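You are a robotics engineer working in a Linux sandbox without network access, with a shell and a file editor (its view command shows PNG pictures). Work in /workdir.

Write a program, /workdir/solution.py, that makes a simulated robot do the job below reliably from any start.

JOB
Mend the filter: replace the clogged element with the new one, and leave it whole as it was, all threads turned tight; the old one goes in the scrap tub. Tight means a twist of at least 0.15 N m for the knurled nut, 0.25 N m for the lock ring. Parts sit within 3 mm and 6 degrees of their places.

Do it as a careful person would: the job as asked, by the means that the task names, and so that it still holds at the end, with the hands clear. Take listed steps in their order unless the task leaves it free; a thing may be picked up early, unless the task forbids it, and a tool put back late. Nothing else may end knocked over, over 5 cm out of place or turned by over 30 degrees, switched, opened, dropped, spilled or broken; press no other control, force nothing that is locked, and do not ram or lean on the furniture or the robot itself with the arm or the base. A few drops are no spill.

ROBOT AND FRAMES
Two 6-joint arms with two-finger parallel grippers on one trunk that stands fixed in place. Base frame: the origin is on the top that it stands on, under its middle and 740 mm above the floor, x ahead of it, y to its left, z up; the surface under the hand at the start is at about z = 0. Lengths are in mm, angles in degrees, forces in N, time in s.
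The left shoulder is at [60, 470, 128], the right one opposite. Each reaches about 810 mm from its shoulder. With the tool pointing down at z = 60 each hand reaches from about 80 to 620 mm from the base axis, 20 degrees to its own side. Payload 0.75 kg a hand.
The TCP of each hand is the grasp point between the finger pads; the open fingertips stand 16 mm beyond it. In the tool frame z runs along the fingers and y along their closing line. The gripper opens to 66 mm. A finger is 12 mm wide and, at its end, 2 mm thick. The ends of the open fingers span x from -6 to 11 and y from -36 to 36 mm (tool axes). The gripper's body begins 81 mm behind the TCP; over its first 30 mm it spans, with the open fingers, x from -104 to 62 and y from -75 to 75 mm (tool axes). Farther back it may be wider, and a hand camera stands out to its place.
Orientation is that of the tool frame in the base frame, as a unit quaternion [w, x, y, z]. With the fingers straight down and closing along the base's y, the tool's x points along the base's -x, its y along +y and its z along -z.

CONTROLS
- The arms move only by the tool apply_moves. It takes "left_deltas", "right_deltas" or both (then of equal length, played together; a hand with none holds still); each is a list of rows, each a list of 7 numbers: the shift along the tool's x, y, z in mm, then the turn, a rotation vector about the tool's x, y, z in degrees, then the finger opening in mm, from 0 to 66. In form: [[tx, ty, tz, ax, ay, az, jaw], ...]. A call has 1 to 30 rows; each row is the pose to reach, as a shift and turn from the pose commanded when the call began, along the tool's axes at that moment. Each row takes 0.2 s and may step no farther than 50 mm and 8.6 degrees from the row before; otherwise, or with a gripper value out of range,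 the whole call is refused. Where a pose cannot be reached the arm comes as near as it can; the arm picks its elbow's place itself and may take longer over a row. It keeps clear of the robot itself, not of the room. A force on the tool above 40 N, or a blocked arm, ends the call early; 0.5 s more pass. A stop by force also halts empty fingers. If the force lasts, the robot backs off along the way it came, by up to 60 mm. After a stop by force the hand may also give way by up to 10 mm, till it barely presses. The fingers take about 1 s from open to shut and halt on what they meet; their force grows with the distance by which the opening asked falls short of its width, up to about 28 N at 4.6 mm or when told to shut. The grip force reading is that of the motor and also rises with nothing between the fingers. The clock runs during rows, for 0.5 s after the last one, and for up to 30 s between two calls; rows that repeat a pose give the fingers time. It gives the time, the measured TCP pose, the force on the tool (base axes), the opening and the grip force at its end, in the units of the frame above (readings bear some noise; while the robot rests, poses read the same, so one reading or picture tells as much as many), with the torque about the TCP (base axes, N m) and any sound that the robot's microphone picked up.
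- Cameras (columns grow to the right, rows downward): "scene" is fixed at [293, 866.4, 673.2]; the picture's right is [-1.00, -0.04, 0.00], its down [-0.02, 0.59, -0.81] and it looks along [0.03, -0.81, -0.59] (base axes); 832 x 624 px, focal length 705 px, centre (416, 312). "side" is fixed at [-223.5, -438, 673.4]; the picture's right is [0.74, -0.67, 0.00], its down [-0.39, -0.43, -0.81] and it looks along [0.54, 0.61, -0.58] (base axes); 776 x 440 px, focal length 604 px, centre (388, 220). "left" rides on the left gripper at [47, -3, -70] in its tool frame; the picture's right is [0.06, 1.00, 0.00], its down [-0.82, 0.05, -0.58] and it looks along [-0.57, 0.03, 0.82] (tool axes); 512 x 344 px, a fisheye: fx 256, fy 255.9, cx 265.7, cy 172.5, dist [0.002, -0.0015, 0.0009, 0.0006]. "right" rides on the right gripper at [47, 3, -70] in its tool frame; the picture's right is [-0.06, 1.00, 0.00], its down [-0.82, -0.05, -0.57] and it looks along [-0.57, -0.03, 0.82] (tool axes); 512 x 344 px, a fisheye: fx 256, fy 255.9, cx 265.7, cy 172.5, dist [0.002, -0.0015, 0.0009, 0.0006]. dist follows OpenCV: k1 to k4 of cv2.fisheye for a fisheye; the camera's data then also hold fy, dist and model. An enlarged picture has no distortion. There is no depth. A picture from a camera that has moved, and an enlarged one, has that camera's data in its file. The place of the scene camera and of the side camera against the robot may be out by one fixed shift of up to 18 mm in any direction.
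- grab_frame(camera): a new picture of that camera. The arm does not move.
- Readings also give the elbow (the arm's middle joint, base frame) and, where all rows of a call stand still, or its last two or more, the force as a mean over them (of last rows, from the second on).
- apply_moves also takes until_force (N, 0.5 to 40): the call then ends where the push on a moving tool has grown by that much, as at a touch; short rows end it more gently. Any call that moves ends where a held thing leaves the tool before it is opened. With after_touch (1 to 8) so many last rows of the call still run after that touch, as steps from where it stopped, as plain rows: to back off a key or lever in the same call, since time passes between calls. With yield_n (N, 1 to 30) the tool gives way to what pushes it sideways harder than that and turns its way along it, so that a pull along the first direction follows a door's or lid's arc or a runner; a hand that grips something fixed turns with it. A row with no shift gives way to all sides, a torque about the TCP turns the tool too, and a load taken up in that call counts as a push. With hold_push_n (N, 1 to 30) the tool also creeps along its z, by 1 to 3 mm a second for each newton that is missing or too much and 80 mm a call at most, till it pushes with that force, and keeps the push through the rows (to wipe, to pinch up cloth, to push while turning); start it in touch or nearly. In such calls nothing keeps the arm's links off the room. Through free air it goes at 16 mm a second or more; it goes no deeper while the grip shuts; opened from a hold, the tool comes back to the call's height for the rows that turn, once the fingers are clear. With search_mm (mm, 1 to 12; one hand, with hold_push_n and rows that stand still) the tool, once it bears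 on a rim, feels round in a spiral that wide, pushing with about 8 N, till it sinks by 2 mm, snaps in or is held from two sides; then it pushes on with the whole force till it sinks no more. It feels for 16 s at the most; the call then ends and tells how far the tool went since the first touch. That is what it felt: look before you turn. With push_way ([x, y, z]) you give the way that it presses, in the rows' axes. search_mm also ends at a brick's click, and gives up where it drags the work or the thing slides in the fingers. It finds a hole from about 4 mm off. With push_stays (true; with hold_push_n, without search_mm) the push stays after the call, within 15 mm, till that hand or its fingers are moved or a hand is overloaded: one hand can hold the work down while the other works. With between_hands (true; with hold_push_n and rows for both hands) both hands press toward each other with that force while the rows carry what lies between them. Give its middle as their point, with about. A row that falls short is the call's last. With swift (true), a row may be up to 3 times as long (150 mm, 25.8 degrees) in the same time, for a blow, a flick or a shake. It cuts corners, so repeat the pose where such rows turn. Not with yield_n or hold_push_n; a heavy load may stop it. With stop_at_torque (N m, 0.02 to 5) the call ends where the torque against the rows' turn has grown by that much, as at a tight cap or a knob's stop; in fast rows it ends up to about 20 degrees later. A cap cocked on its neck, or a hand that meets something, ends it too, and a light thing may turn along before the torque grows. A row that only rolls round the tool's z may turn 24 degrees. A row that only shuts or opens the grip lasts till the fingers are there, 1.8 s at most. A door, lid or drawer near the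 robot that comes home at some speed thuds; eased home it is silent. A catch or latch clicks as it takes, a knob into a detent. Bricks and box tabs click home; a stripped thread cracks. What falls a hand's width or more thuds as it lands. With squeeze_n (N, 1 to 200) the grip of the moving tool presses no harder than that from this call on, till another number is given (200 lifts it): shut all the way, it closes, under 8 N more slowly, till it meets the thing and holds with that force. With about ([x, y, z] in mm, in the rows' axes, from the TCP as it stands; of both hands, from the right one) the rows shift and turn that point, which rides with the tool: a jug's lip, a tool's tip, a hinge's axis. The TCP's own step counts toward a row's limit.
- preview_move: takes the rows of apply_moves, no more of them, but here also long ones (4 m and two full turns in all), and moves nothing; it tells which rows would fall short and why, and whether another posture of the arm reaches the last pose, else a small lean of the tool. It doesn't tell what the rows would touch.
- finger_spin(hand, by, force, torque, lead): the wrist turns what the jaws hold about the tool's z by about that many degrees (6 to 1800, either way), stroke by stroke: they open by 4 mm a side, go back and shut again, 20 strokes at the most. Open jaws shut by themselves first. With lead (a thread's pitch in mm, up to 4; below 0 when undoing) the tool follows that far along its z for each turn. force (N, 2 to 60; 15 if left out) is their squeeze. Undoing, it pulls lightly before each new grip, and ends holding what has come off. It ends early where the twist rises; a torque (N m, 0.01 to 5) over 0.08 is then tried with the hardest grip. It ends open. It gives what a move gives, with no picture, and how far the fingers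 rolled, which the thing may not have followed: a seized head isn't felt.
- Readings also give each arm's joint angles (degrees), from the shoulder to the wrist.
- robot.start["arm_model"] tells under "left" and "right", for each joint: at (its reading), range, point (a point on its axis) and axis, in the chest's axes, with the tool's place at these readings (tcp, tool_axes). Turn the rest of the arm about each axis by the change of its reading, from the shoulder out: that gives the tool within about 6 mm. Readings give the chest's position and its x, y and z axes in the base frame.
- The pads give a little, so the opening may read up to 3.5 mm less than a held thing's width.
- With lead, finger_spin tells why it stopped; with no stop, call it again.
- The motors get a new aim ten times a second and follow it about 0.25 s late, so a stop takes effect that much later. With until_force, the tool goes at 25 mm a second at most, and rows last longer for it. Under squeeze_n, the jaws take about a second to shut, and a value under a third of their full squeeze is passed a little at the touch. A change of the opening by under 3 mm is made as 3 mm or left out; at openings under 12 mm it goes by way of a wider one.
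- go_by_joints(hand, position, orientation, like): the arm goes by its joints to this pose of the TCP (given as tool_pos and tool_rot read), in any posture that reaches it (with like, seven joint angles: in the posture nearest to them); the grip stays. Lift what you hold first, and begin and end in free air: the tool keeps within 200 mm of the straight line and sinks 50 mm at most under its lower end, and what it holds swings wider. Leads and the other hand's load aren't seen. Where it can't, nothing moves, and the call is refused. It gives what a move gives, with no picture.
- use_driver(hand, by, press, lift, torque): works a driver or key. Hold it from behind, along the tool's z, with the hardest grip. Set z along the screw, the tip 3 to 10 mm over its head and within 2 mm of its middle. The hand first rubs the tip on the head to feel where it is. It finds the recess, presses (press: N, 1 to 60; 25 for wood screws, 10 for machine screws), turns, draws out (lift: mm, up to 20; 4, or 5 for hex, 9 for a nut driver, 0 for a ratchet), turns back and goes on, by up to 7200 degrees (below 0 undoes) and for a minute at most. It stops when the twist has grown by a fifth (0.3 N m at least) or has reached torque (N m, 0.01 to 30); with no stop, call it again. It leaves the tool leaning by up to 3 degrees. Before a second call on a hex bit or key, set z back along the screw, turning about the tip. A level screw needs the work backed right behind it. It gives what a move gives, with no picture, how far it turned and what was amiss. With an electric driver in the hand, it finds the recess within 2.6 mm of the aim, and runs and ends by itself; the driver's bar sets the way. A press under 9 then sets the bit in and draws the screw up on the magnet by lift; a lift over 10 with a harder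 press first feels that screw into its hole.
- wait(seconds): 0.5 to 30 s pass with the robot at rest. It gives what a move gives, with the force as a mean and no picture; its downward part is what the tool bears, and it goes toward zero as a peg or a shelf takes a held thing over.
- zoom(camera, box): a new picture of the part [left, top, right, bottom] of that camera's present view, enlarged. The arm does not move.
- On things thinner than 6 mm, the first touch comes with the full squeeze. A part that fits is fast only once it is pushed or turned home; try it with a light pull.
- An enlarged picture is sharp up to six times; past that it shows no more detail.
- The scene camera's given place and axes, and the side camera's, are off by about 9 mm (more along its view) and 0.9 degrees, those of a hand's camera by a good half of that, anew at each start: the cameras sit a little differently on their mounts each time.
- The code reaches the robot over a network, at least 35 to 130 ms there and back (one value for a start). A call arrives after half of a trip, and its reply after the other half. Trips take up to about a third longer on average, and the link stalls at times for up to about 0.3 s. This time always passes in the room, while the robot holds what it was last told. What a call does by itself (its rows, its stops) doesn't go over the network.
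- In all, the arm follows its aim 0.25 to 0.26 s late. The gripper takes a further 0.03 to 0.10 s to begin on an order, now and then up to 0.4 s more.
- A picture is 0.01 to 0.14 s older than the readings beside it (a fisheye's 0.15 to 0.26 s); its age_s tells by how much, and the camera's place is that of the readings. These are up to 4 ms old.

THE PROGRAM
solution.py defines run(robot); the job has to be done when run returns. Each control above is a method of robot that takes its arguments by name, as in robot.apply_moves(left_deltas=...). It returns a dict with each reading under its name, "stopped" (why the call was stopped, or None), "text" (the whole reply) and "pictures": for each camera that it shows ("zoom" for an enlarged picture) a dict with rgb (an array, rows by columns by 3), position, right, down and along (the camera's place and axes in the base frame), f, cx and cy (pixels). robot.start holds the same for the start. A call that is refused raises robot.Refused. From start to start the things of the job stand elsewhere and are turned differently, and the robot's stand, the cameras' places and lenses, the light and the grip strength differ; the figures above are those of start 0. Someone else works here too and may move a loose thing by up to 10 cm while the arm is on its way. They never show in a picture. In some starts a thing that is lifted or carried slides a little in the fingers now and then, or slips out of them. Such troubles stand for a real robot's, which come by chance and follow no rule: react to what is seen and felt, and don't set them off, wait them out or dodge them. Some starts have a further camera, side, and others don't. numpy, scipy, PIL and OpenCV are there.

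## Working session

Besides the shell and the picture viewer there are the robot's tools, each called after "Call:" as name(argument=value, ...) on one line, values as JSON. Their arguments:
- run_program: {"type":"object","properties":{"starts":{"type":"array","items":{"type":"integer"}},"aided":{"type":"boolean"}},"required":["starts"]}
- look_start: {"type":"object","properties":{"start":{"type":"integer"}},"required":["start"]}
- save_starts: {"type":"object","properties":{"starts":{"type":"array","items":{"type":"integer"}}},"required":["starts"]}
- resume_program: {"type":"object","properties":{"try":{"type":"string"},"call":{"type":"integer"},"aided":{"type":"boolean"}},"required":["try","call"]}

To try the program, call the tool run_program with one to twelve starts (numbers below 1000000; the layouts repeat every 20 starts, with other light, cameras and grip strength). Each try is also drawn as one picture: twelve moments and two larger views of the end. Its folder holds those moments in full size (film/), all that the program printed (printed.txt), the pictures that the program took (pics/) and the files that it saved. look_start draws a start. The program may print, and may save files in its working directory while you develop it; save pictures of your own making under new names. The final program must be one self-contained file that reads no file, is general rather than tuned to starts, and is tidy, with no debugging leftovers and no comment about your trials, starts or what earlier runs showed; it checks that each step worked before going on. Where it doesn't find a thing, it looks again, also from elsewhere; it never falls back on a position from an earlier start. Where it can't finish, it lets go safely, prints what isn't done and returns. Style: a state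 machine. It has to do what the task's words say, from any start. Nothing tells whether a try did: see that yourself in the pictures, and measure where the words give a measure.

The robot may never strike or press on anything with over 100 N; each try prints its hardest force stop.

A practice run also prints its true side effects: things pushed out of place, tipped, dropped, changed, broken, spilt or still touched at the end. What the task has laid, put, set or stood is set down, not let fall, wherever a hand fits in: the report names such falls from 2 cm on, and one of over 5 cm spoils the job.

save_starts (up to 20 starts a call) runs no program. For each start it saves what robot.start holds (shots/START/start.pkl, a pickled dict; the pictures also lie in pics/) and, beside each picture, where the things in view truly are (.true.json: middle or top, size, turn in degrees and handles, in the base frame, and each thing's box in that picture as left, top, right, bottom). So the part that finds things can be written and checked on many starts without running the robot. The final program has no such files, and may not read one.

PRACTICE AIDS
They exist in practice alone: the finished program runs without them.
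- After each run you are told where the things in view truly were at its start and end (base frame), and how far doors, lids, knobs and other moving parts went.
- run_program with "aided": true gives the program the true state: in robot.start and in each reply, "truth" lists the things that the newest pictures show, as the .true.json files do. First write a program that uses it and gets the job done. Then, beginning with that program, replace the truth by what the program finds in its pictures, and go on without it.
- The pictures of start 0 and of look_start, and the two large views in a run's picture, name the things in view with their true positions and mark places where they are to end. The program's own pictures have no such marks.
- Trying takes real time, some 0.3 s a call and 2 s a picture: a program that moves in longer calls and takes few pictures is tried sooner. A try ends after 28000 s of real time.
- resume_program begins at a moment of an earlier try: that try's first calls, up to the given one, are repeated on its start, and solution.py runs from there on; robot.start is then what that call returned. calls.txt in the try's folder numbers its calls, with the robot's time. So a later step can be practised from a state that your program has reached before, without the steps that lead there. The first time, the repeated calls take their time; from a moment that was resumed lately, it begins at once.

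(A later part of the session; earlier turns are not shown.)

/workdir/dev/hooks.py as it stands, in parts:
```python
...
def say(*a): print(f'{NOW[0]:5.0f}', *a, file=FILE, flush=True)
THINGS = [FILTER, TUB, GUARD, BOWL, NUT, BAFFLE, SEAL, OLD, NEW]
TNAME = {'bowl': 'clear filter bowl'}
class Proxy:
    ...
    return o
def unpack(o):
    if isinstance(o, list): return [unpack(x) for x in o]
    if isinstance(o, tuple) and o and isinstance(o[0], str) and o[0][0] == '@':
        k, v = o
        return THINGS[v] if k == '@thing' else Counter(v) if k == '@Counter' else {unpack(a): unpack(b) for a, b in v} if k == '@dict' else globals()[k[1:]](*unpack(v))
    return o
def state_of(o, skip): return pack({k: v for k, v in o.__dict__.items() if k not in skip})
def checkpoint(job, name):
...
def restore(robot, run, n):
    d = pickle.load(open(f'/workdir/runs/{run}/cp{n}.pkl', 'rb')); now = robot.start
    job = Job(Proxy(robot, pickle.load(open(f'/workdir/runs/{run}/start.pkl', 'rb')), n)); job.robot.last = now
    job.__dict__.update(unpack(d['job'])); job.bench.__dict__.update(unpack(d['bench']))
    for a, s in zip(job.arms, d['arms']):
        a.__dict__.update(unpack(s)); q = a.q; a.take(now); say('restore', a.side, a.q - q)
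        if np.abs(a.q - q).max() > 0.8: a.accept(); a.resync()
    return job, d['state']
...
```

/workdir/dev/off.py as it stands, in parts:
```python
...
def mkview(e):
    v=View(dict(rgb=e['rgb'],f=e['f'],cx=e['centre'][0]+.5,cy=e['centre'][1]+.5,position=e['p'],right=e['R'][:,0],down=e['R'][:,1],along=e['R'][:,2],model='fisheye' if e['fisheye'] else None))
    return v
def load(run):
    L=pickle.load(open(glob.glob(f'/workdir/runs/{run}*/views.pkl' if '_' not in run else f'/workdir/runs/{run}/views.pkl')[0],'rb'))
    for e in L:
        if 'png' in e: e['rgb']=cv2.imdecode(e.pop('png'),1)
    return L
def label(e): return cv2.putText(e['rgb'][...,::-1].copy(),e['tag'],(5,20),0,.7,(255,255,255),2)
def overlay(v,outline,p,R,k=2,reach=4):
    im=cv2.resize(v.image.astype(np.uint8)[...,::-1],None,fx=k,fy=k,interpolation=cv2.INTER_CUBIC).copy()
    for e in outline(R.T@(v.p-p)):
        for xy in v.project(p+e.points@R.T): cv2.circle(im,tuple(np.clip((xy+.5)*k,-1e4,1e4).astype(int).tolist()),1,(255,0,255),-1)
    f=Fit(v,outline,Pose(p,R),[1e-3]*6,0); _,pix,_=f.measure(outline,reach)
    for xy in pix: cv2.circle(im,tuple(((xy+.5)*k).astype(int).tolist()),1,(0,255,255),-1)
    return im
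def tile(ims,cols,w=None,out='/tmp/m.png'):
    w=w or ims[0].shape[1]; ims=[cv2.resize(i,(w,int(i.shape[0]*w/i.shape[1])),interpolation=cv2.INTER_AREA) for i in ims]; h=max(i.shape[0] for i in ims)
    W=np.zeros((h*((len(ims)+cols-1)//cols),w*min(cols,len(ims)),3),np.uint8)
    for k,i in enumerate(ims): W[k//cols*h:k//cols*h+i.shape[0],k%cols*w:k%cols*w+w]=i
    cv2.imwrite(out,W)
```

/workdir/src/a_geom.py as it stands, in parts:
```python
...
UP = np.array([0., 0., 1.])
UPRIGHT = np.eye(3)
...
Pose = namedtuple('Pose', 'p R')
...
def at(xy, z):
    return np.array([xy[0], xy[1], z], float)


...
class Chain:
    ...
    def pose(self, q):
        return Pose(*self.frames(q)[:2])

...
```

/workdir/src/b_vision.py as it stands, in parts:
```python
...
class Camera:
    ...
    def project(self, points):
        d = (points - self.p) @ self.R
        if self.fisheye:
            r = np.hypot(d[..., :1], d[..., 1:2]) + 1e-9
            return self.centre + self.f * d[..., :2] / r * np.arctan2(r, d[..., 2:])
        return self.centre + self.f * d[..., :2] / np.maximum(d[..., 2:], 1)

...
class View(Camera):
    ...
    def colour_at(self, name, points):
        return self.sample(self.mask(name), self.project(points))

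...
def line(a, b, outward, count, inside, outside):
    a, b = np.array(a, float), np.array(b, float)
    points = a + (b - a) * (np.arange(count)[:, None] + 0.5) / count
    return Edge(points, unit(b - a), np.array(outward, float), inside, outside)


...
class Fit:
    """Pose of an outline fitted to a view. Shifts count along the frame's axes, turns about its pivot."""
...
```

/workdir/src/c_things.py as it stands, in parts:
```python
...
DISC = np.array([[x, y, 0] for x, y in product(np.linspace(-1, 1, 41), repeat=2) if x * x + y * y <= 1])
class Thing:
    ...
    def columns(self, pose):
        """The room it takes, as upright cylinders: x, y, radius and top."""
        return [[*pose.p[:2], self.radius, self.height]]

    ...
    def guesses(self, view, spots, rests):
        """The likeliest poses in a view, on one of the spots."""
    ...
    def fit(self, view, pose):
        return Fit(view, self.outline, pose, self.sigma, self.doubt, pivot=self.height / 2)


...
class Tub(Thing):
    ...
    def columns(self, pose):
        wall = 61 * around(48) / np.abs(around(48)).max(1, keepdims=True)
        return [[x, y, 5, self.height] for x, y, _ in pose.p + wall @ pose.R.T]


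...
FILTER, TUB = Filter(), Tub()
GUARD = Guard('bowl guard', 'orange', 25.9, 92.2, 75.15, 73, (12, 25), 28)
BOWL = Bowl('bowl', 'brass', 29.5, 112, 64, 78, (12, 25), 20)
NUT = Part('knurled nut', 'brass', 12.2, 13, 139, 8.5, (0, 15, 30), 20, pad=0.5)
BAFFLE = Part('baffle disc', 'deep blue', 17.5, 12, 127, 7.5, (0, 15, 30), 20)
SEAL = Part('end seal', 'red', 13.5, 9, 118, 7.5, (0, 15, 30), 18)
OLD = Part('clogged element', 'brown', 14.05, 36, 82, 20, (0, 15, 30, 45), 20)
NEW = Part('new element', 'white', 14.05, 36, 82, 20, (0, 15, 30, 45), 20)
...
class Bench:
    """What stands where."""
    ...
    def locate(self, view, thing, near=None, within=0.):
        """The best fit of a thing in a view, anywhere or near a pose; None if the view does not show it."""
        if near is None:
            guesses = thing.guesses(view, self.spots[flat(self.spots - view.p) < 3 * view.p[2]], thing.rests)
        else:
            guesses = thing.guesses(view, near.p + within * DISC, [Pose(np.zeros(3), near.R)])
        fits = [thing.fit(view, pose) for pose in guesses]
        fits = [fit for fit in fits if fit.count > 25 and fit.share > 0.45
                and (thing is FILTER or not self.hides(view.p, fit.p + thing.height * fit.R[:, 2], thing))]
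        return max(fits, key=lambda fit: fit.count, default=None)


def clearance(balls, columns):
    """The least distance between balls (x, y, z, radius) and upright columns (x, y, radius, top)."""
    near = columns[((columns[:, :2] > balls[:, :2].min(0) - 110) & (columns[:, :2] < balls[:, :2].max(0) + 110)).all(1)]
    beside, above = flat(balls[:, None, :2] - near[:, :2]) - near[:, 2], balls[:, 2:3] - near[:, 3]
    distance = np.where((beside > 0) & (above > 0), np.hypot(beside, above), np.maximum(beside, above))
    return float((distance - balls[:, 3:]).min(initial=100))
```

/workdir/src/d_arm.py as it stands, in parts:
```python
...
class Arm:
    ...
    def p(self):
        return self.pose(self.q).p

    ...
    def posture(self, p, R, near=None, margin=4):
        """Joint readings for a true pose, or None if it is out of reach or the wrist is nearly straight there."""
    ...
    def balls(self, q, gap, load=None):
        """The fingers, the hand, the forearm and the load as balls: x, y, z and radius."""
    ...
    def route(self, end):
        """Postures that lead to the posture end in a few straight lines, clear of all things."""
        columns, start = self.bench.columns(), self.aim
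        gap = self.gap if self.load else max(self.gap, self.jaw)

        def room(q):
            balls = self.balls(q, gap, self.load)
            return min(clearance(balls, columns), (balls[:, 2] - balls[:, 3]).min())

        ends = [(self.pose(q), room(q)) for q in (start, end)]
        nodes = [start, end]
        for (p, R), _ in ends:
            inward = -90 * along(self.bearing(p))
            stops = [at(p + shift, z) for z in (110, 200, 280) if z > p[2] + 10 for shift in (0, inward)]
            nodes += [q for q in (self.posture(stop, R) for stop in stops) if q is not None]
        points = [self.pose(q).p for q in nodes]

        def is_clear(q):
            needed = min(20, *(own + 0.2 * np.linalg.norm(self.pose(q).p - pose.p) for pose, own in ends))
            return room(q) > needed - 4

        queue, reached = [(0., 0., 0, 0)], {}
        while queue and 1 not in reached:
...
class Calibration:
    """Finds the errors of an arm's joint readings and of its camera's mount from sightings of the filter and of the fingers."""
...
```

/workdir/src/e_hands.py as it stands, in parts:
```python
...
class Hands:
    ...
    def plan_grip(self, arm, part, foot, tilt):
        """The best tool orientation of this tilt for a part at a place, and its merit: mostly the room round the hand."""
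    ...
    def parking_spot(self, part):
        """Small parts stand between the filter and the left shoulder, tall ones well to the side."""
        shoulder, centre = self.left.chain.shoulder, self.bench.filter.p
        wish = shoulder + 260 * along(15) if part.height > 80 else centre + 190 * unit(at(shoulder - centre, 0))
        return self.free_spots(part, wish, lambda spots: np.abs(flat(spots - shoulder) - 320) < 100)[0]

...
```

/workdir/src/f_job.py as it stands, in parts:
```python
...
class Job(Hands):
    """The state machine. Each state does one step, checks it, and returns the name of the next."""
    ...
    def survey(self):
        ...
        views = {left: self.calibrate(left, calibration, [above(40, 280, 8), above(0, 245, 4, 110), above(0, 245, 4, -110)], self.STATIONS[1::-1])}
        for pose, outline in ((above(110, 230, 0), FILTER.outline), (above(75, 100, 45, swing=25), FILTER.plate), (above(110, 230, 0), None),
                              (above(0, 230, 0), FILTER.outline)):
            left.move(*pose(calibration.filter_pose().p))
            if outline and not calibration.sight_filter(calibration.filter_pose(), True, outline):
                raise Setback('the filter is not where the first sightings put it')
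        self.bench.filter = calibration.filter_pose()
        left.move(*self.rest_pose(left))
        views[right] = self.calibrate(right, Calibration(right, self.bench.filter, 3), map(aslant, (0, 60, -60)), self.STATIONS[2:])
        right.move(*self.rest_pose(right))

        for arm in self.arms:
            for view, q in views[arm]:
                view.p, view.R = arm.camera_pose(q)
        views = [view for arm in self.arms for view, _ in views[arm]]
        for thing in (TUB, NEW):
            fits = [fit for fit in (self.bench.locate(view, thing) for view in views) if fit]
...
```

```bash
cd /workdir; cat runs/021_start0/log.txt | cut -c1-230; for s in 2 3 5 8 12; do echo == $s; grep 'errors\|new element\|scrap tub\|note right\|grip\|carry\|NOTE' runs/021_start$s/log.txt | grep -v '^ *File\|locate' | cut -c1-230; done; cat > /tmp/t.py <<'E'
exec(open('dev/off.py').read())
tile([cv2.imread(f'runs/021_start{s}/map.png') for s in (0,2,3,5,12)],3,600)
L=load('021_start8'); tile([label(e) for e in L[-8:]],4,400,'/tmp/m2.png')
E
python3 /tmp/t.py
```

```text
    0 STATE survey
   12   note left v1 p=[327.29 135.05   4.78] n=167 share=0.95 miss=0.14 x=[ 0.28  0.01 -0.39 -0.02 -0.07  0.07]
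   20   note left v3 p=[321.2  158.31  -1.55] n=159 share=0.92 miss=0.18 x=[-0.06  0.11 -0.23 -0.13  0.13  0.28]
   34   note left v5 p=[312.18 148.49  -0.21] n=176 share=0.97 miss=0.20 x=[ 0.12 -0.01  0.58  0.   -0.09  0.07]
   80   note left v12 p=[282.   283.83 281.73] n=71 share=0.89 miss=0.52 x=[-0.63  0.59  1.44  0.22 -0.38 -0.29]
   80   errors [ 0.36 -0.3   0.42  0.15  0.9   1.26  7.01 -1.1   1.47 -0.33  0.46 -0.1  -4.65  4.57  1.16]
   84   note left v13 p=[314.33 148.3   -0.69] n=149 share=0.85 miss=0.24 x=[ 0.92 -0.56 -0.69  0.03 -0.29  0.06]
   90   note left v14 p=[314.46 149.6    0.73] n=93 share=0.86 miss=0.21 x=[0.99 0.86 0.73 0.28 0.11 0.34]
   98   note left v15 p=[313.88 147.7   -0.06] n=163 share=0.94 miss=0.14 x=[ 0.16 -0.35 -0.07  0.15  0.13  0.06]
  109   note right v17 p=[311.89 139.9   -0.49] n=125 share=0.81 miss=0.14 x=[ 0.13  1.24  0.07 -0.49  1.14  2.18]
  115   note right v19 p=[319.07 151.12   7.24] n=118 share=0.77 miss=0.30 x=[-1.19 -1.04  2.74 -0.91  0.14  0.52]
  123   note right v21 p=[316.67 143.19  -1.4 ] n=132 share=0.83 miss=0.19 x=[ 0.58  0.54  0.08 -0.01  1.    2.22]
  168   note right v28 p=[ 366.85 -257.29  288.27] n=64 share=0.80 miss=0.19 x=[-3.72 -3.62  6.35 -0.49 -0.11  0.1 ]
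  168   errors [ 0.51 -0.42  0.36 -0.58  0.06  0.85 -5.45  2.04  7.39  0.38 -0.49 -0.04  1.78  0.03  0.52]
  171   locate scrap tub v4 p=[ 342.47 -184.26   -0.  ] n=80 share=1.00 miss=0.43 x=[-3.53 -0.26 -0.    0.   -0.   -0.32] [truth [350.0, -180.0] z0.0 yaw -90.0 tilt 0 age 0]
  171   locate scrap tub v11 p=[ 342.62 -185.27   -0.  ] n=69 share=1.00 miss=0.19 x=[ 4.62  2.73 -0.    0.   -0.   -0.18] [truth [350.0, -180.0] z0.0 yaw -90.0 tilt 0 age 0]
  171   locate scrap tub v22 p=[ 348.45 -186.27   -0.  ] n=56 share=0.70 miss=0.08 x=[ 7.79  3.06 -0.    0.    0.    0.21] [truth [350.0, -180.0] z0.0 yaw -90.0 tilt 0 age 0]
  171   locate scrap tub v23 p=[ 348.13 -182.37   -0.  ] n=62 share=0.81 miss=0.11 x=[-0.53 -2.37 -0.   -0.    0.   -0.15] [truth [350.0, -180.0] z0.0 yaw -90.0 tilt 0 age 0]
  171   locate scrap tub v25 p=[ 343.37 -180.1    -0.  ] n=60 share=0.75 miss=0.13 x=[-0.63  3.9  -0.    0.   -0.    0.15] [truth [350.0, -180.0] z0.0 yaw -90.0 tilt 0 age 0]
  171   locate scrap tub v26 p=[ 346.4  -181.23   -0.  ] n=69 share=0.90 miss=0.31 x=[ 1.9   2.77 -0.    0.   -0.   15.41] [truth [350.0, -180.0] z0.0 yaw -90.0 tilt 0 age 0]
  171   locate new element v0 p=[420.2  -20.97  -0.  ] n=106 share=1.00 miss=0.18 x=[ 0.2  -0.97 -0.   -0.    0.   -0.  ] [truth [428.0, -16.0] z0.0 yaw 24.0 tilt 0 age 0]
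  171   locate new element v4 p=[420.34 -19.75  -0.  ] n=105 share=0.99 miss=0.15 x=[ 1.01 -2.41 -0.   -0.    0.    0.  ] [truth [428.0, -16.0] z0.0 yaw 24.0 tilt 0 age 0]
  171   locate new element v6 p=[420.39 -26.52  -0.  ] n=102 share=0.96 miss=0.28 x=[ 2.39 -0.52 -0.   -0.    0.   -0.  ] [truth [428.0, -16.0] z0.0 yaw 24.0 tilt 0 age 0]
  171   locate new element v11 p=[420.44 -20.91  -0.  ] n=106 share=1.00 miss=0.23 x=[ 1.1   0.42 -0.   -0.    0.    0.  ] [truth [428.0, -16.0] z0.0 yaw 24.0 tilt 0 age 0]
  171   locate new element v16 p=[425.09 -16.24  -0.  ] n=89 share=0.84 miss=0.16 x=[-0.91 -0.24 -0.    0.    0.   -0.  ] [truth [428.0, -16.0] z0.0 yaw 24.0 tilt 0 age 0]
  171   locate new element v22 p=[424.49 -20.21  -0.  ] n=98 share=0.92 miss=0.16 x=[ 1.16  1.12 -0.    0.    0.    0.  ] [truth [428.0, -16.0] z0.0 yaw 24.0 tilt 0 age 0]
  171   locate new element v23 p=[425.55 -16.75  -0.  ] n=84 share=0.79 miss=0.17 x=[-0.45 -0.75 -0.    0.    0.   -0.  ] [truth [428.0, -16.0] z0.0 yaw 24.0 tilt 0 age 0]
  171   locate new element v25 p=[419.12 -13.26   0.  ] n=83 share=0.78 miss=0.28 x=[ 1.12 -1.26  0.   -0.    0.   -0.  ] [truth [428.0, -16.0] z0.0 yaw 24.0 tilt 0 age 0]
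  174 CHECKPOINT take_off call 89 ['bowl guard']
  174     scrap tub [ 346.4  -181.23] new element [420.34 -19.75]
  174 STATE take_off
  189   gripped      p=[314.81 147.44 158.88] dp=[ 0.07  0.51 -0.4 ] dR=[-0.   -0.04 -0.18] q6=-1.5 F=[ 1.4 -3.2  1.4] M=[ 0.37 -0.1  -0.01] gap=50.5 foot=[314.22 147.6   75.15]
  191    NOTE 98 heard: pop
  191     carry [314.22 147.6   90.15] miss [-1.53  0.86 -0.78] F [ 0.1 -0.7 -0.9]
  195     carry [314.22 147.6  190.  ] miss [ 0.9  -0.39 -1.25] F [ 1.2 -2.5  1.6]
  196   grip bowl guard v29  [16.93  0.06 81.75] tilt 11.7 gap 50.5 foot [316.01 146.59 188.99] [truth [322.0, 150.0] z188.0 yaw -90.0 tilt 1 age 0]
  197 CHECKPOINT put_aside call 102 ['bowl']
  197     scrap tub [ 346.4  -181.23] new element [420.34 -19.75]
  197 STATE put_aside
  197 Traceback (most recent call last):
  File "solution.py", line 1518, in drive
    state = getattr(job, state)()
  File "solution.py", line 1284, in put_aside
    self.park(self.left, self.parking_spot)
    ~~~~~~~~~^^^^^^^^^^^^^^^^^^^^^^^^^^^^^^
  File "solution.py", line 1103, in park
    self.hold_over(arm, spot, 25)
    ~~~~~~~~~~~~~~^^^^^^^^^^^^^^^
  File "solution.py", line 1080, in hold_over
    self.use(arm).travel(spot + height * UP - R @ foot, R)
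    ~~~~~~~~~~~~~~~~~~~~^^^^^^^^^^^^^^^^^^^^^^^^^^^^^^^^^^
  File "solution.py", line 768, in travel
    self.follow(None if end is None else self.route(end))
    ~~~~~~~~~~~^^^^^^^^^^^^^^^^^^^^^^^^^^^^^^^^^^^^^^^^^^
  File "solution.py", line 752, in follow
    raise Setback(f'the {self.side} arm finds no way')
<run_path>.Setback: the left arm finds no way

  197   left         p=[315.65 146.92 272.48] dp=[ 0.78 -0.52 -1.25] dR=[ 0.09 -0.08 -0.11] q6=-1.4 F=[ 0.3 -2.2  0.3] M=[0.08 0.05 0.01] gap=50.5 foot=[316.09 146.74 188.99]
  198   right        p=[ 289.51 -409.22  310.53] dp=[-2.21 -1.34  0.53] dR=[-0.01  0.17  0.01] q6=-1.1 F=[-1.1 -0.4 -0.3] M=[0.03 0.04 0.04] gap=66.0 
  199 swirl vane[truth [320.0, 150.0] z70.0 yaw -90.0 tilt 0 age 0]
 new element[truth [428.0, -16.0] z0.0 yaw 24.0 tilt 0 age 0]
 end seal[truth [320.0, 150.0] z118.0 yaw -90.0 tilt 0 age 0]
 baffle disc[truth [320.0, 150.0] z127.0 yaw -90.0 tilt 0 age 0]
 clear filter bowl[truth [320.0, 150.0] z64.0 yaw -90.0 tilt 0 age 0]
 knurled nut[truth [320.0, 150.0] z139.0 yaw -90.0 tilt 0 age 0]
 lock ring[truth [320.0, 150.0] z55.0 yaw -90.0 tilt 0 age 0]
 bowl guard[truth [322.0, 150.0] z188.0 yaw -90.0 tilt 1 age 0]
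 clogged element[truth [320.0, 150.0] z82.0 yaw -90.0 tilt 0 age 0]
 scrap tub[truth [350.0, -180.0] z0.0 yaw -90.0 tilt 0 age 0]
 leaflet[truth [584.0, 282.0] z0.0 yaw -106.0 tilt 0 age 0]
 air hose parcel[truth [670.0, -380.0] z0.0 yaw -85.0 tilt 0 age 31]

== 2
   80   errors [  0.54  -0.01   0.16  -0.69  -2.23  -4.12   0.84  -2.48   0.23  -0.01   0.22   0.09  13.86 -10.93   0.06]
  109   note right v17 p=[304.51  66.55   4.94] n=97 share=0.61 miss=0.39 x=[-2.25 -5.73 12.09 -3.51  0.59 -1.34]
  115   note right v19 p=[332.43  40.94  -6.85] n=86 share=0.53 miss=0.57 x=[-2.92 -8.4  10.   -1.34  0.04 -0.38]
  123   note right v21 p=[321.26  47.47   0.76] n=128 share=0.78 miss=0.18 x=[ -8.59 -12.65   8.02   1.7   -1.31   0.81]
  167   note right v28 p=[ 368.3  -258.13  288.66] n=77 share=0.96 miss=0.25 x=[-2.57 -5.77  8.96  0.87  1.05 -0.41]
  167   errors [ 0.17  1.28 -1.52 -2.55  3.23  3.41 -7.06 -3.94 -3.54 -0.33 -0.44  0.19 -3.1  -1.5  -0.58]
  173     scrap tub [ 209.11 -108.77] new element [344.74 -96.63]
  189   gripped      p=[325.22  48.38 158.95] dp=[ 0.01  0.32 -0.33] dR=[0.09 0.09 0.06] q6=4.2 F=[ 1.1 -1.8 -0.6] M=[ 0.13  0.07 -0.04] gap=50.2 foot=[324.75  48.78  75.15]
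  191    NOTE 99 heard: pop
  191     carry [324.75  48.78  90.15] miss [ 0.26 -1.    0.53] F [ 1.6 -3.5  2.2]
  195     carry [324.75  48.78 190.  ] miss [-0.1   1.51  1.27] F [ 0.  -0.1  0.1]
  196   grip bowl guard v29  [17.64  0.19 82.09] tilt 12.1 gap 50.2 foot [325.04  50.18 191.11] [truth [320.0, 51.0] z191.0 yaw -90.0 tilt 0 age 0]
  197     scrap tub [ 209.11 -108.77] new element [344.74 -96.63]
 new element[truth [342.0, -95.0] z0.0 yaw -78.0 tilt 0 age 0]
 scrap tub[truth [212.0, -105.0] z0.0 yaw 136.0 tilt 0 age 0]
== 3
   78   errors [ 0.24  0.42 -0.06 -6.42  1.21  2.55  0.05 -2.87  1.4   0.24 -0.47  0.01 -2.02 -0.15  1.03]
  106   note right v17 p=[248.47 100.28   6.23] n=134 share=0.85 miss=0.24 x=[ -5.12 -15.62   6.24   2.34  -1.39   0.09]
  112   note right v19 p=[276.84 100.55  -5.49] n=145 share=0.91 miss=0.20 x=[ -4.62 -15.89   7.04   2.12  -1.15   0.15]
  120   note right v21 p=[270.21 112.     6.58] n=136 share=0.86 miss=0.19 x=[ -5.89 -14.42   6.35   2.52  -0.99   1.75]
  165   note right v28 p=[ 372.33 -256.52  276.09] n=74 share=0.93 miss=0.12 x=[ 0.19 -3.92 -3.35 -0.36  0.19  0.32]
  165   errors [  1.24   1.68  -1.77  -3.78   1.75   1.94  -6.53  -1.94   5.94  -0.31  -0.52   0.15  -9.24 -10.57  -1.52]
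  171     scrap tub [301.73 -85.37] new element [165.41  29.32]
  185   gripped      p=[276.93 111.75 159.71] dp=[-0.49  0.2   0.43] dR=[-0.17  0.05  0.07] q6=-3.0 F=[ 1.2 -1.3  0.1] M=[0.04 0.08 0.02] gap=50.6 foot=[276.97 112.28  75.15]
  187    NOTE 97 heard: pop
  187     carry [276.97 112.28  90.15] miss [-1.03  1.39 -0.51] F [-0.6  1.6 -2.6]
  191     carry [276.97 112.28 190.  ] miss [ 1.14 -0.94 -0.11] F [ 3.4 -4.5  2.7]
  192   grip bowl guard v29  [17.37  0.24 82.88] tilt 11.6 gap 50.6 foot [278.42 110.94 189.71] [truth [271.0, 99.0] z189.0 yaw -90.0 tilt 1 age 0]
  193     scrap tub [301.73 -85.37] new element [165.41  29.32]
 new element[truth [158.0, 20.0] z0.0 yaw 154.0 tilt 0 age 0]
 scrap tub[truth [290.0, -96.0] z0.0 yaw -95.0 tilt 0 age 0]
== 5
   76   errors [-0.68 -0.26  0.14  1.94 -2.2  -1.67  1.75 -1.1  -1.89 -0.23 -0.09  0.09 -0.08  0.43 -1.91]
  103   note right v17 p=[247.31 147.01  -8.66] n=97 share=0.63 miss=0.33 x=[ 1.79  8.25 -1.24 -4.25  1.9   1.17]
  115   note right v20 p=[299.61 148.85   8.16] n=106 share=0.67 miss=0.11 x=[-3.47 -6.65  2.57  1.57 -0.24  2.97]
  160   note right v27 p=[ 365.38 -249.97  268.41] n=80 share=1.00 miss=0.17 x=[ -5.23   1.7  -12.26  -0.48  -0.66   0.63]
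  160   errors [ 0.94 -0.6   1.59 -4.22 -2.17 -1.21  2.38 -0.06 -4.13  1.15 -0.45  0.14 -1.98 -5.67 -0.27]
  165     scrap tub [203.09 -18.69] new element [338.99 -41.45]
  184   gripped      p=[280.58 146.52 160.28] dp=[ 0.82 -0.56  1.  ] dR=[-0.24 -0.15 -0.02] q6=2.1 F=[ 0.5 -1.8  1.1] M=[ 0.1  -0.08  0.  ] gap=50.0 foot=[279.27 147.79  75.15]
  187    NOTE 101 heard: pop
  187     carry [279.27 147.79  90.15] miss [ 0.32  0.41 -1.45] F [ 2.6 -2.9  0.2]
  191     carry [279.27 147.79 190.  ] miss [-1.23  0.86 -1.11] F [ 0.1  1.2 -1.3]
  192   grip bowl guard v28  [18.87  0.18 82.92] tilt 11.9 gap 50.0 foot [279.11 147.8  189.1 ] [truth [270.0, 150.0] z189.0 yaw -90.0 tilt 0 age 0]
  193     scrap tub [203.09 -18.69] new element [338.99 -41.45]
 new element[truth [329.0, -39.0] z0.0 yaw -111.0 tilt 0 age 0]
 scrap tub[truth [214.0, -9.0] z0.0 yaw -86.0 tilt 0 age 0]
== 8
   79   errors [ -1.45   0.02   0.02   2.61   3.35  -1.64   1.19   0.56   2.13   0.08   0.1    0.05 -18.12  13.16  -1.99]
 new element[truth [267.0, -33.0] z0.0 yaw 105.0 tilt 0 age 0]
 scrap tub[truth [388.0, -167.0] z0.0 yaw -151.0 tilt 0 age 0]
== 12
   80   errors [ 0.27  0.18 -0.27 -0.94  1.24  1.73 -7.98 -6.23  9.81  0.08  0.09  0.09  5.01  0.51 -0.18]
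  108   note right v17 p=[269.52 100.86  -1.11] n=101 share=0.63 miss=0.25 x=[ -8.02 -16.2    7.27   2.33  -2.13  -0.39]
  114   note right v19 p=[267.89  97.5   -1.36] n=126 share=0.78 miss=0.16 x=[ -2.38 -18.07  19.27  -1.27   0.04  -0.83]
  122   note right v21 p=[264.44 100.27  -0.18] n=119 share=0.75 miss=0.14 x=[-14.63 -18.38  15.1    1.36  -3.41  -0.13]
  166   note right v28 p=[ 369.42 -253.63  281.61] n=80 share=1.00 miss=0.23 x=[-1.73 -1.47  1.47 -0.02  0.07  0.19]
  166   errors [ 0.64 -0.33  0.47 -0.65 -0.09  0.48  1.53  0.9  -0.75  0.02 -0.43  0.04 -0.56 -1.3  -0.05]
  172     scrap tub [201.79 -60.22] new element [367.61 172.63]
  188   gripped      p=[267.64  99.51 159.16] dp=[-0.03  0.03 -0.12] dR=[-0.07  0.02  0.07] q6=-1.9 F=[ 0.4 -2.   1.3] M=[ 0.08  0.36 -0.03] gap=50.5 foot=[267.25 100.23  75.15]
  190    NOTE 100 heard: pop
  190     carry [267.25 100.23  90.15] miss [ 0.77 -0.57  0.2 ] F [ 2.3 -3.8  1. ]
  194     carry [267.25 100.23 190.  ] miss [ 0.01  1.5  -1.19] F [-1.9  2.6 -1.4]
  195   grip bowl guard v29  [18.43  0.46 81.85] tilt 12.2 gap 50.5 foot [267.62 101.91 189.03] [truth [270.0, 101.0] z188.0 yaw -90.0 tilt 0 age 0]
  196     scrap tub [201.79 -60.22] new element [367.61 172.63]
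 new element[truth [370.0, 173.0] z0.0 yaw 83.0 tilt 0 age 0]
 scrap tub[truth [201.0, -57.0] z0.0 yaw 154.0 tilt 0 age 0]
```

View /tmp/m.png

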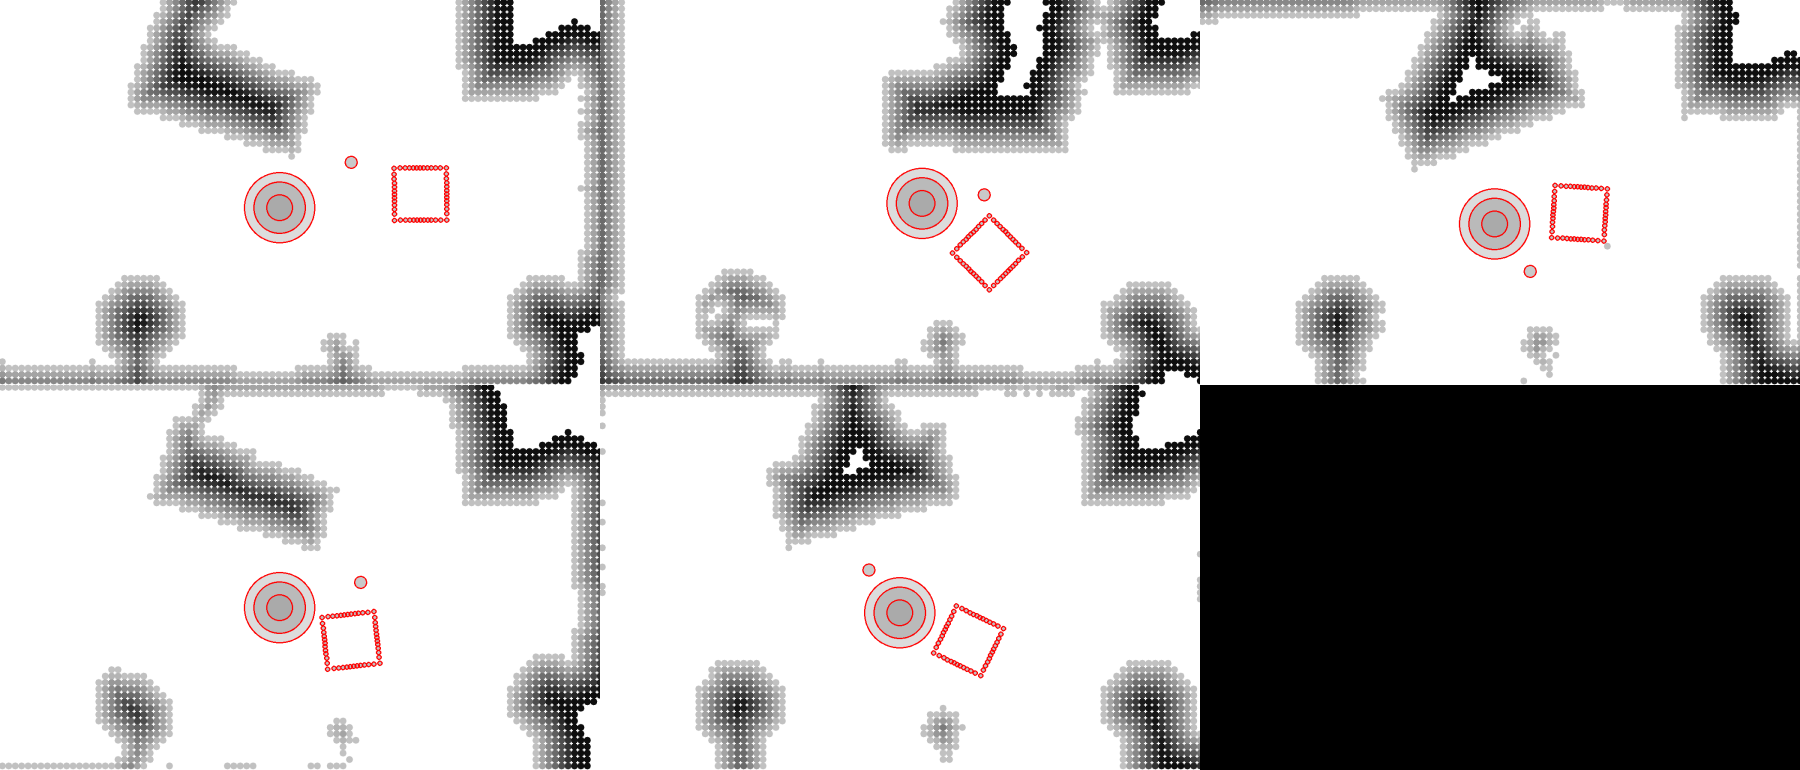

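View /tmp/m2.png

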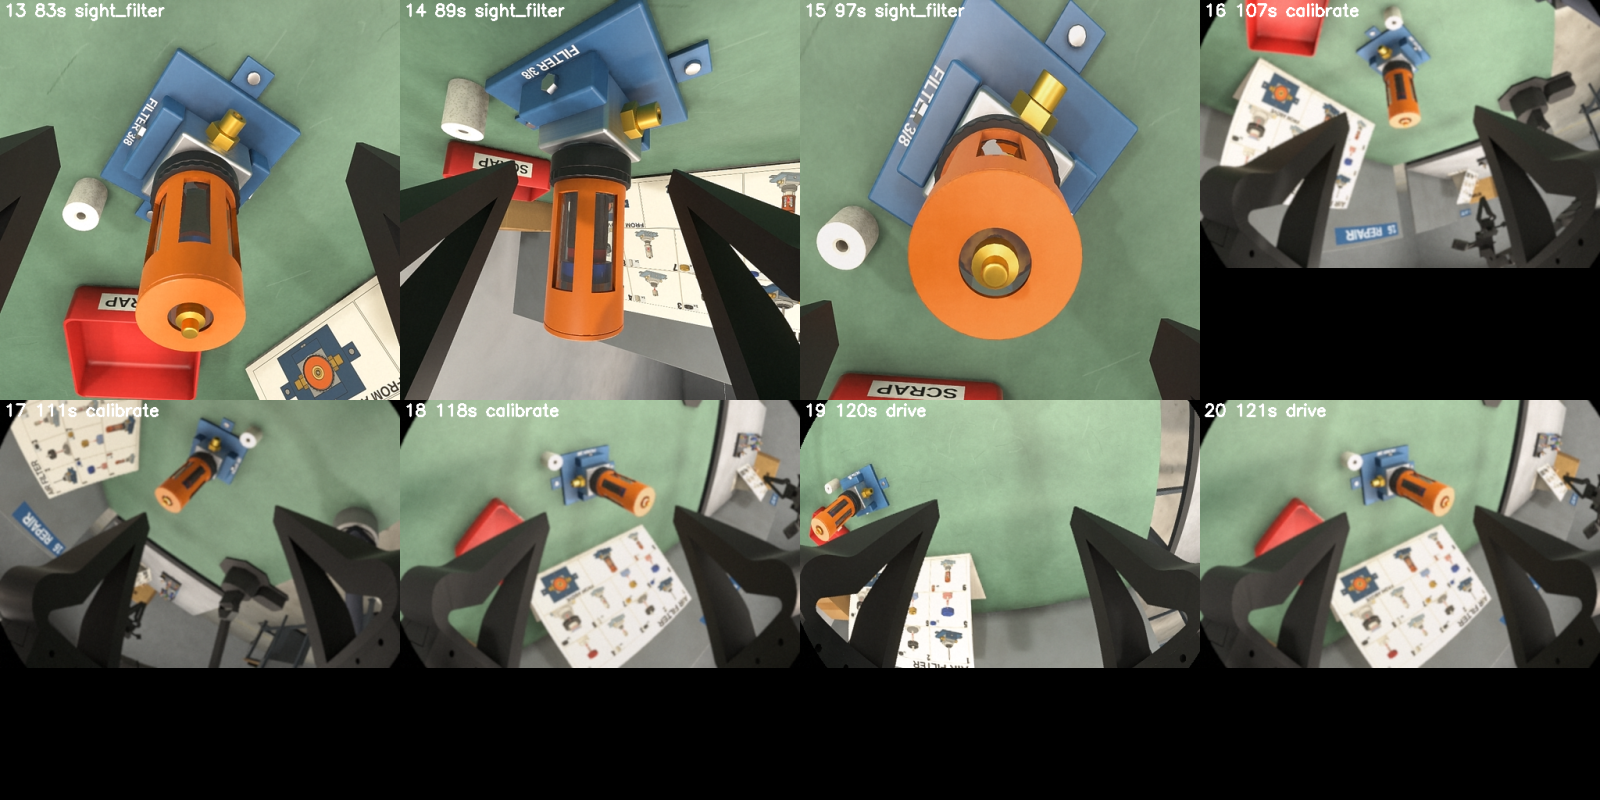

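```bash
cd /workdir; cat >> dev/off.py <<'E'
def offjob(run, n=None):
    """A job restored from a checkpoint, without a robot."""
    src=open('/workdir/dev/hooks.py').read()
    ns=globals(); exec("THINGS = [FILTER, TUB, GUARD, BOWL, NUT, BAFFLE, SEAL, OLD, NEW]\n"+src[src.index('def unpack'):src.index('def state_of')], ns)
    if n is None: n=max(int(f.split('cp')[-1][:-4]) for f in glob.glob(f'/workdir/runs/{run}/cp*.pkl'))
    d=pickle.load(open(f'/workdir/runs/{run}/cp{n}.pkl','rb'))
    class Rb: start=pickle.load(open(f'/workdir/runs/{run}/start.pkl','rb'))
    job=Job(Rb); job.__dict__.update(unpack(d['job'])); job.bench.__dict__.update(unpack(d['bench']))
    for a,s in zip(job.arms,d['arms']): a.__dict__.update(unpack(s))
    return job
E
cat > /tmp/t.py <<'E'
exec(open('dev/off.py').read())
j=offjob('021_start0'); a=j.left
spot=j.parking_spot(GUARD); print(spot, j.plan_grip(a,GUARD,spot,a.load.tilt)[0])
R=j.plan_grip(a,GUARD,spot,a.load.tilt)[1]
end=a.posture(spot+25*UP-R@a.load.foot,R); print(a.aim,end)
cols=j.bench.columns()
for q in (a.aim,end):
    b=a.balls(q,a.gap,a.load); print(clearance(b,cols),(b[:,2]-b[:,3]).min())
for q in a.line(a.aim,end):
    b=a.balls(q,a.gap,a.load); print(a.pose(q).p, clearance(b,cols),(b[:,2]-b[:,3]).min())
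print(a.route(end))
L=load('021_start8'); b=Bench()
for e in L[16:19]:
    v=mkview(e)
    spots=np.array([320,50,0])+90*DISC
    sc=np.array([v.colour_at(c,spots[:,None]+p).mean(1) for p,c in FILTER.marks])
    k=sc.prod(0).argmax(); print(spots[k],sc[:,k])
    for x in FILTER.guesses(v, spots, [Pose(np.zeros(3),UPRIGHT)]):
        f=FILTER.fit(v,x); print(x.p,f.p,f.count,f.share,f.x)
E
python3 /tmp/t.py; grep note runs/021_start8/log.txt
```

```text
[315. 540.   0.] 20.0
[51.35  2.59 78.9  -0.12 85.57 -1.3 ] [-15.65 -20.26 135.03  -0.14  52.59  -1.22]
13.110828988554374 190.11082898855437
100.0 24.999998157447052
[314.87 154.93 270.58] 9.996646252006741 186.95743736259226
[314.88 163.62 266.92] 6.356721987765741 183.30462546517896
[314.88 174.56 262.32] 1.8288484152065223 178.7017942179291
[314.89 188.61 256.4 ] -4.000092635784114 172.79136612722266
[314.89 206.31 248.95] 2.751235870497588 165.34375510145438
[314.9  227.86 239.87] 24.547221238157405 156.27984455284206
[314.91 253.06 229.27] 50.170399803198634 145.67871739562844
[314.92 281.37 217.35] 79.11870865340966 133.76988197245421
[314.93 311.94 204.48] 100.0 120.91287912107644
[314.94 343.69 191.11] 100.0 107.55512475013985
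[314.95 375.44 177.74] 100.0 94.19738549777728
[314.97 406.01 164.87] 100.0 81.33909964864702
[314.98 434.32 152.95] 100.0 69.43081491725725
[314.99 459.52 142.34] 100.0 58.826151384840045
[314.99 481.07 133.27] 100.0 49.76417937289423
[315.   498.77 125.82] 100.0 42.31801973599832
[315.   512.82 119.91] 100.0 36.40839273105124
[315.01 523.76 115.3 ] 100.0 31.805921349667514
[315.01 532.45 111.64] 100.0 28.153258769971032
[315.01 539.94 108.49] 100.0 24.99996869955399
None
[311.   18.5   0. ] [0.83 0.39 0.67]
[311.   18.5   0. ] [329.16  45.97 -18.48] 50 0.32051282051282054 [ 19.31  34.76 -18.79  -4.83  -0.09 -20.  ]
[306.5  14.    0. ] [1.   0.3  0.66]
[306.5  14.    0. ] [317.37  41.51 -11.27] 45 0.24861878453038674 [ 15.08  39.93 -12.26  -8.49   1.43 -18.27]
[297.5  -4.    0. ] [0.87 0.31 0.67]
[305.    6.5   0. ] [306.14  19.58 -11.11] 55 0.3216374269005848 [  9.17  22.04 -11.94  -5.83   5.27   0.56]
   12   note left v1 p=[339.49  29.     5.47] n=159 share=0.92 miss=0.26 x=[ 0.2   0.   -0.29 -0.13  0.   -0.02]
   19   note left v3 p=[316.06  43.88   0.43] n=166 share=0.95 miss=0.16 x=[-0.24 -0.18  0.77  0.14 -0.01 -0.05]
   33   note left v5 p=[314.87  44.97  -0.24] n=177 share=0.93 miss=0.19 x=[ 0.39 -0.14  0.5  -0.02  0.06 -0.06]
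   79   note left v12 p=[282.24 283.5  285.18] n=73 share=0.91 miss=0.29 x=[-0.46  0.24  4.81  0.1   0.08  0.08]
   83   note left v13 p=[316.38  48.73  -0.02] n=158 share=0.95 miss=0.25 x=[ 0.03 -0.58 -0.02  0.09 -0.16  0.12]
   89   note left v14 p=[315.77  47.94   0.42] n=83 share=0.92 miss=0.22 x=[ 0.44 -0.37  0.42 -0.33  0.1  -0.09]
   97   note left v15 p=[315.7   49.67   0.1 ] n=151 share=0.90 miss=0.19 x=[ 0.34 -0.24  0.1   0.07  0.06  0.13]
```

```bash
cd /workdir; python3 - <<'E'
s=open('src/c_things.py').read()
s=s.replace('''            guesses = thing.guesses(view, near.p + within * DISC, [Pose(np.zeros(3), near.R)])
''','''            plane = view.R if thing is FILTER else UPRIGHT      # the filter is fixed: what is in doubt is the camera's aim
            guesses = thing.guesses(view, near.p + within * DISC @ plane.T, [Pose(np.zeros(3), near.R)])
''')
open('src/c_things.py','w').write(s)
s=open('src/d_arm.py').read()
s=s.replace('''            stops = [at(p + shift, z) for z in (110, 200, 280) if z > p[2] + 10 for shift in (0, inward)]
''','''            stops = [at(p + shift, z) for z in (110, 200, 280, highest + 15) if z > p[2] + 10 for shift in (0, inward)]
            stops.append(p + inward)
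''').replace('''        nodes = [start, end]
''','''        nodes, highest = [start, end], max(pose.p[2] for pose, _ in ends)
''')
open('src/d_arm.py','w').write(s)
s=open('src/f_job.py').read()
s=s.replace("Calibration(right, self.bench.filter, 3)","Calibration(right, self.bench.filter, 8)")
open('src/f_job.py','w').write(s)
E
cat > /tmp/t.py <<'E'
exec(open('dev/off.py').read())
j=offjob('021_start0'); a=j.left
spot=j.parking_spot(GUARD)
R=j.plan_grip(a,GUARD,spot,a.load.tilt)[1]
end=a.posture(spot+25*UP-R@a.load.foot,R)
print([a.pose(q).p.round() for q in a.route(end)][::3])
b=Bench(); ims=[]
T={0:(320,150),1:(320,150),2:(320,50),3:(270,100),5:(270,150),7:(270,150),8:(320,50),12:(270,100),13:(270,150),15:(320,150)}
for s in (0,2,3,5,8,12):
    L=load(f'021_start{s}'); out=[]
    C=[e for e in L if 'calibrate' in e['tag']]
    for e in C[:3]+C[9:12]:
        v=mkview(e); f=b.locate(v,FILTER,Pose(at(T[s],0),UPRIGHT),90); out.append(f and (f.count,round(f.share,2)))
        if f and e['p'][1]<-50 and s in (2,5,8): ims.append(overlay(v,FILTER.outline,f.p,f.R)[:450,250:800])
    print(s,out)
tile(ims,3,550)
E
python3 /tmp/t.py
```

```text
[array([310., 153., 275.]), array([273., 201., 285.]), array([260., 225., 285.]), array([267., 262., 264.]), array([279., 334., 224.]), array([295., 424., 173.]), array([307., 496., 133.]), array([314., 533., 113.])]
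0 [(153, 0.88), (149, 0.87), (171, 0.94), (121, 0.79), None, (127, 0.79)]
2 [(113, 0.75), (133, 0.86), (175, 0.93), (99, 0.61), (92, 0.57), (102, 0.62)]
3 [(117, 0.8), (121, 0.84), (170, 0.96), (109, 0.69), (108, 0.68), (115, 0.72)]
5 [(104, 0.76), (132, 0.84), (173, 0.92), (78, 0.51), None, (81, 0.52)]
8 [(137, 0.83), (137, 0.84), (172, 0.91), None, None, None]
12 [(122, 0.8), (134, 0.87), (165, 0.97), (86, 0.55), (84, 0.53), (90, 0.56)]
```

View /tmp/m.png

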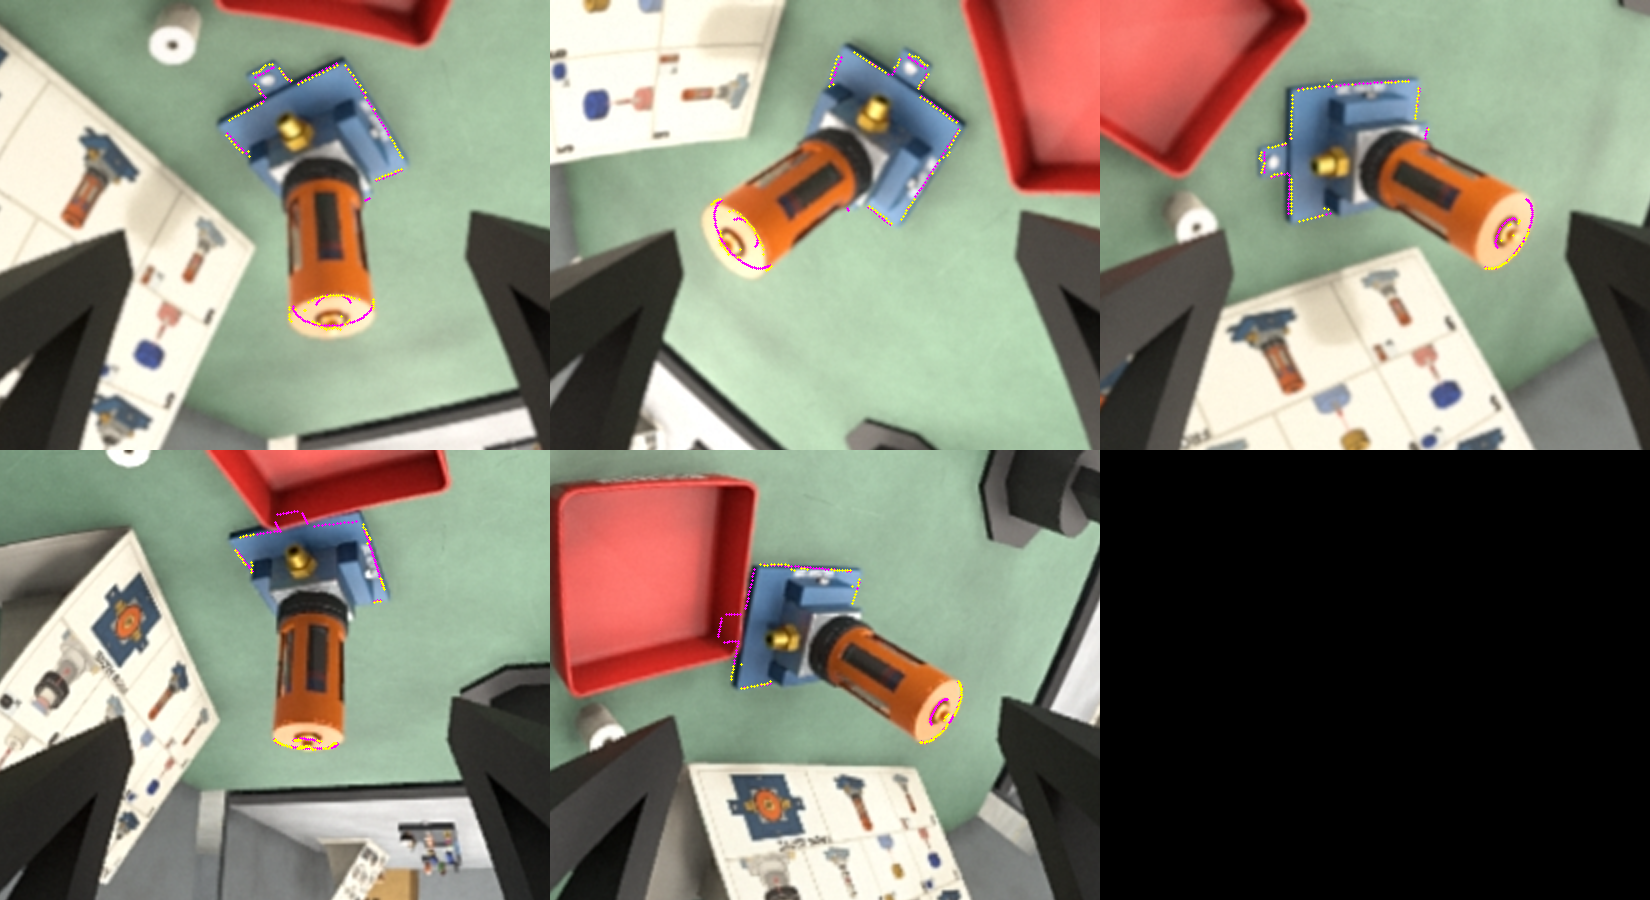

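```bash
cd /workdir; grep -h -A0 -o '"name": "scrap tub"[^}]*' shots/{0,5,12}/pics/*scene.true.json | head -8; cat > /tmp/t.py <<'E'
exec(open('dev/off.py').read())
b=Bench(); ims=[]
for s in (0,2,3,5,12):
    j=offjob(f'021_start{s}'); T=j.bench.places[TUB]
    L=load(f'021_start{s}')
    for k,e in enumerate(L):
        if not e['fisheye'] or k<4: continue
        v=mkview(e); f=b.locate(v,TUB,T,50)
        if f and f.share>0.85 and np.linalg.norm(v.p-f.p)<450:
            g=Fit(v,TUB.outline,Pose(f.p,f.R),[20,20,20,4,4,6],8,pivot=45)
            print(s,k,v.p.round(),g.count,round(np.median(g.misses),2),g.p,g.x,np.sqrt(np.diag(np.linalg.inv(g.information))))
            c=v.project(g.p).astype(int)*4
            ims.append(overlay(v,TUB.outline,g.p,g.R,4)[max(c[1]-280,0):c[1]+280,max(c[0]-280,0):c[0]+280])
tile(ims[:8],4,450)
E
python3 /tmp/t.py
```

```text
"name": "scrap tub", "top": [350.0, -180.0, 4.0], "size": [114.0, 114.0], "yaw": -90.0
"name": "scrap tub", "centre": [350.0, -180.0, 23.0], "size": [130.0, 130.0, 45.0], "yaw": -90.0, "tilt": 0, "foot_top_z": [0.0, 45.0], "box": [371, 240, 448, 302]
--
"name": "scrap tub", "top": [214.0, -9.0, 4.0], "size": [114.0, 114.0], "yaw": -86.0
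"name": "scrap tub", "centre": [214.0, -9.0, 23.0], "size": [130.0, 130.0, 45.0], "yaw": -86.0, "tilt": 0, "foot_top_z": [0.0, 45.0], "box": [426, 419, 566, 551]
--
"name": "scrap tub", "top": [201.0, -57.0, 4.0], "size": [114.0, 114.0], "yaw": 154.0
"name": "scrap tub", "centre": [201.0, -57.0, 23.0], "size": [130.0, 130.0, 45.0], "yaw": 154.0, "tilt": 0, "foot_top_z": [0.0, 45.0], "box": [353, 448, 479, 576]Traceback (most recent call last):
  File "/tmp/t.py", line 8, in <module>
    v=mkview(e); f=b.locate(v,TUB,T,50)
                   ~~~~~~~~^^^^^^^^^^^^
  File "<string>", line 205, in locate
  File "<string>", line 193, in hides
  File "<string>", line 184, in known_columns
AttributeError: 'NoneType' object has no attribute 'p'
```

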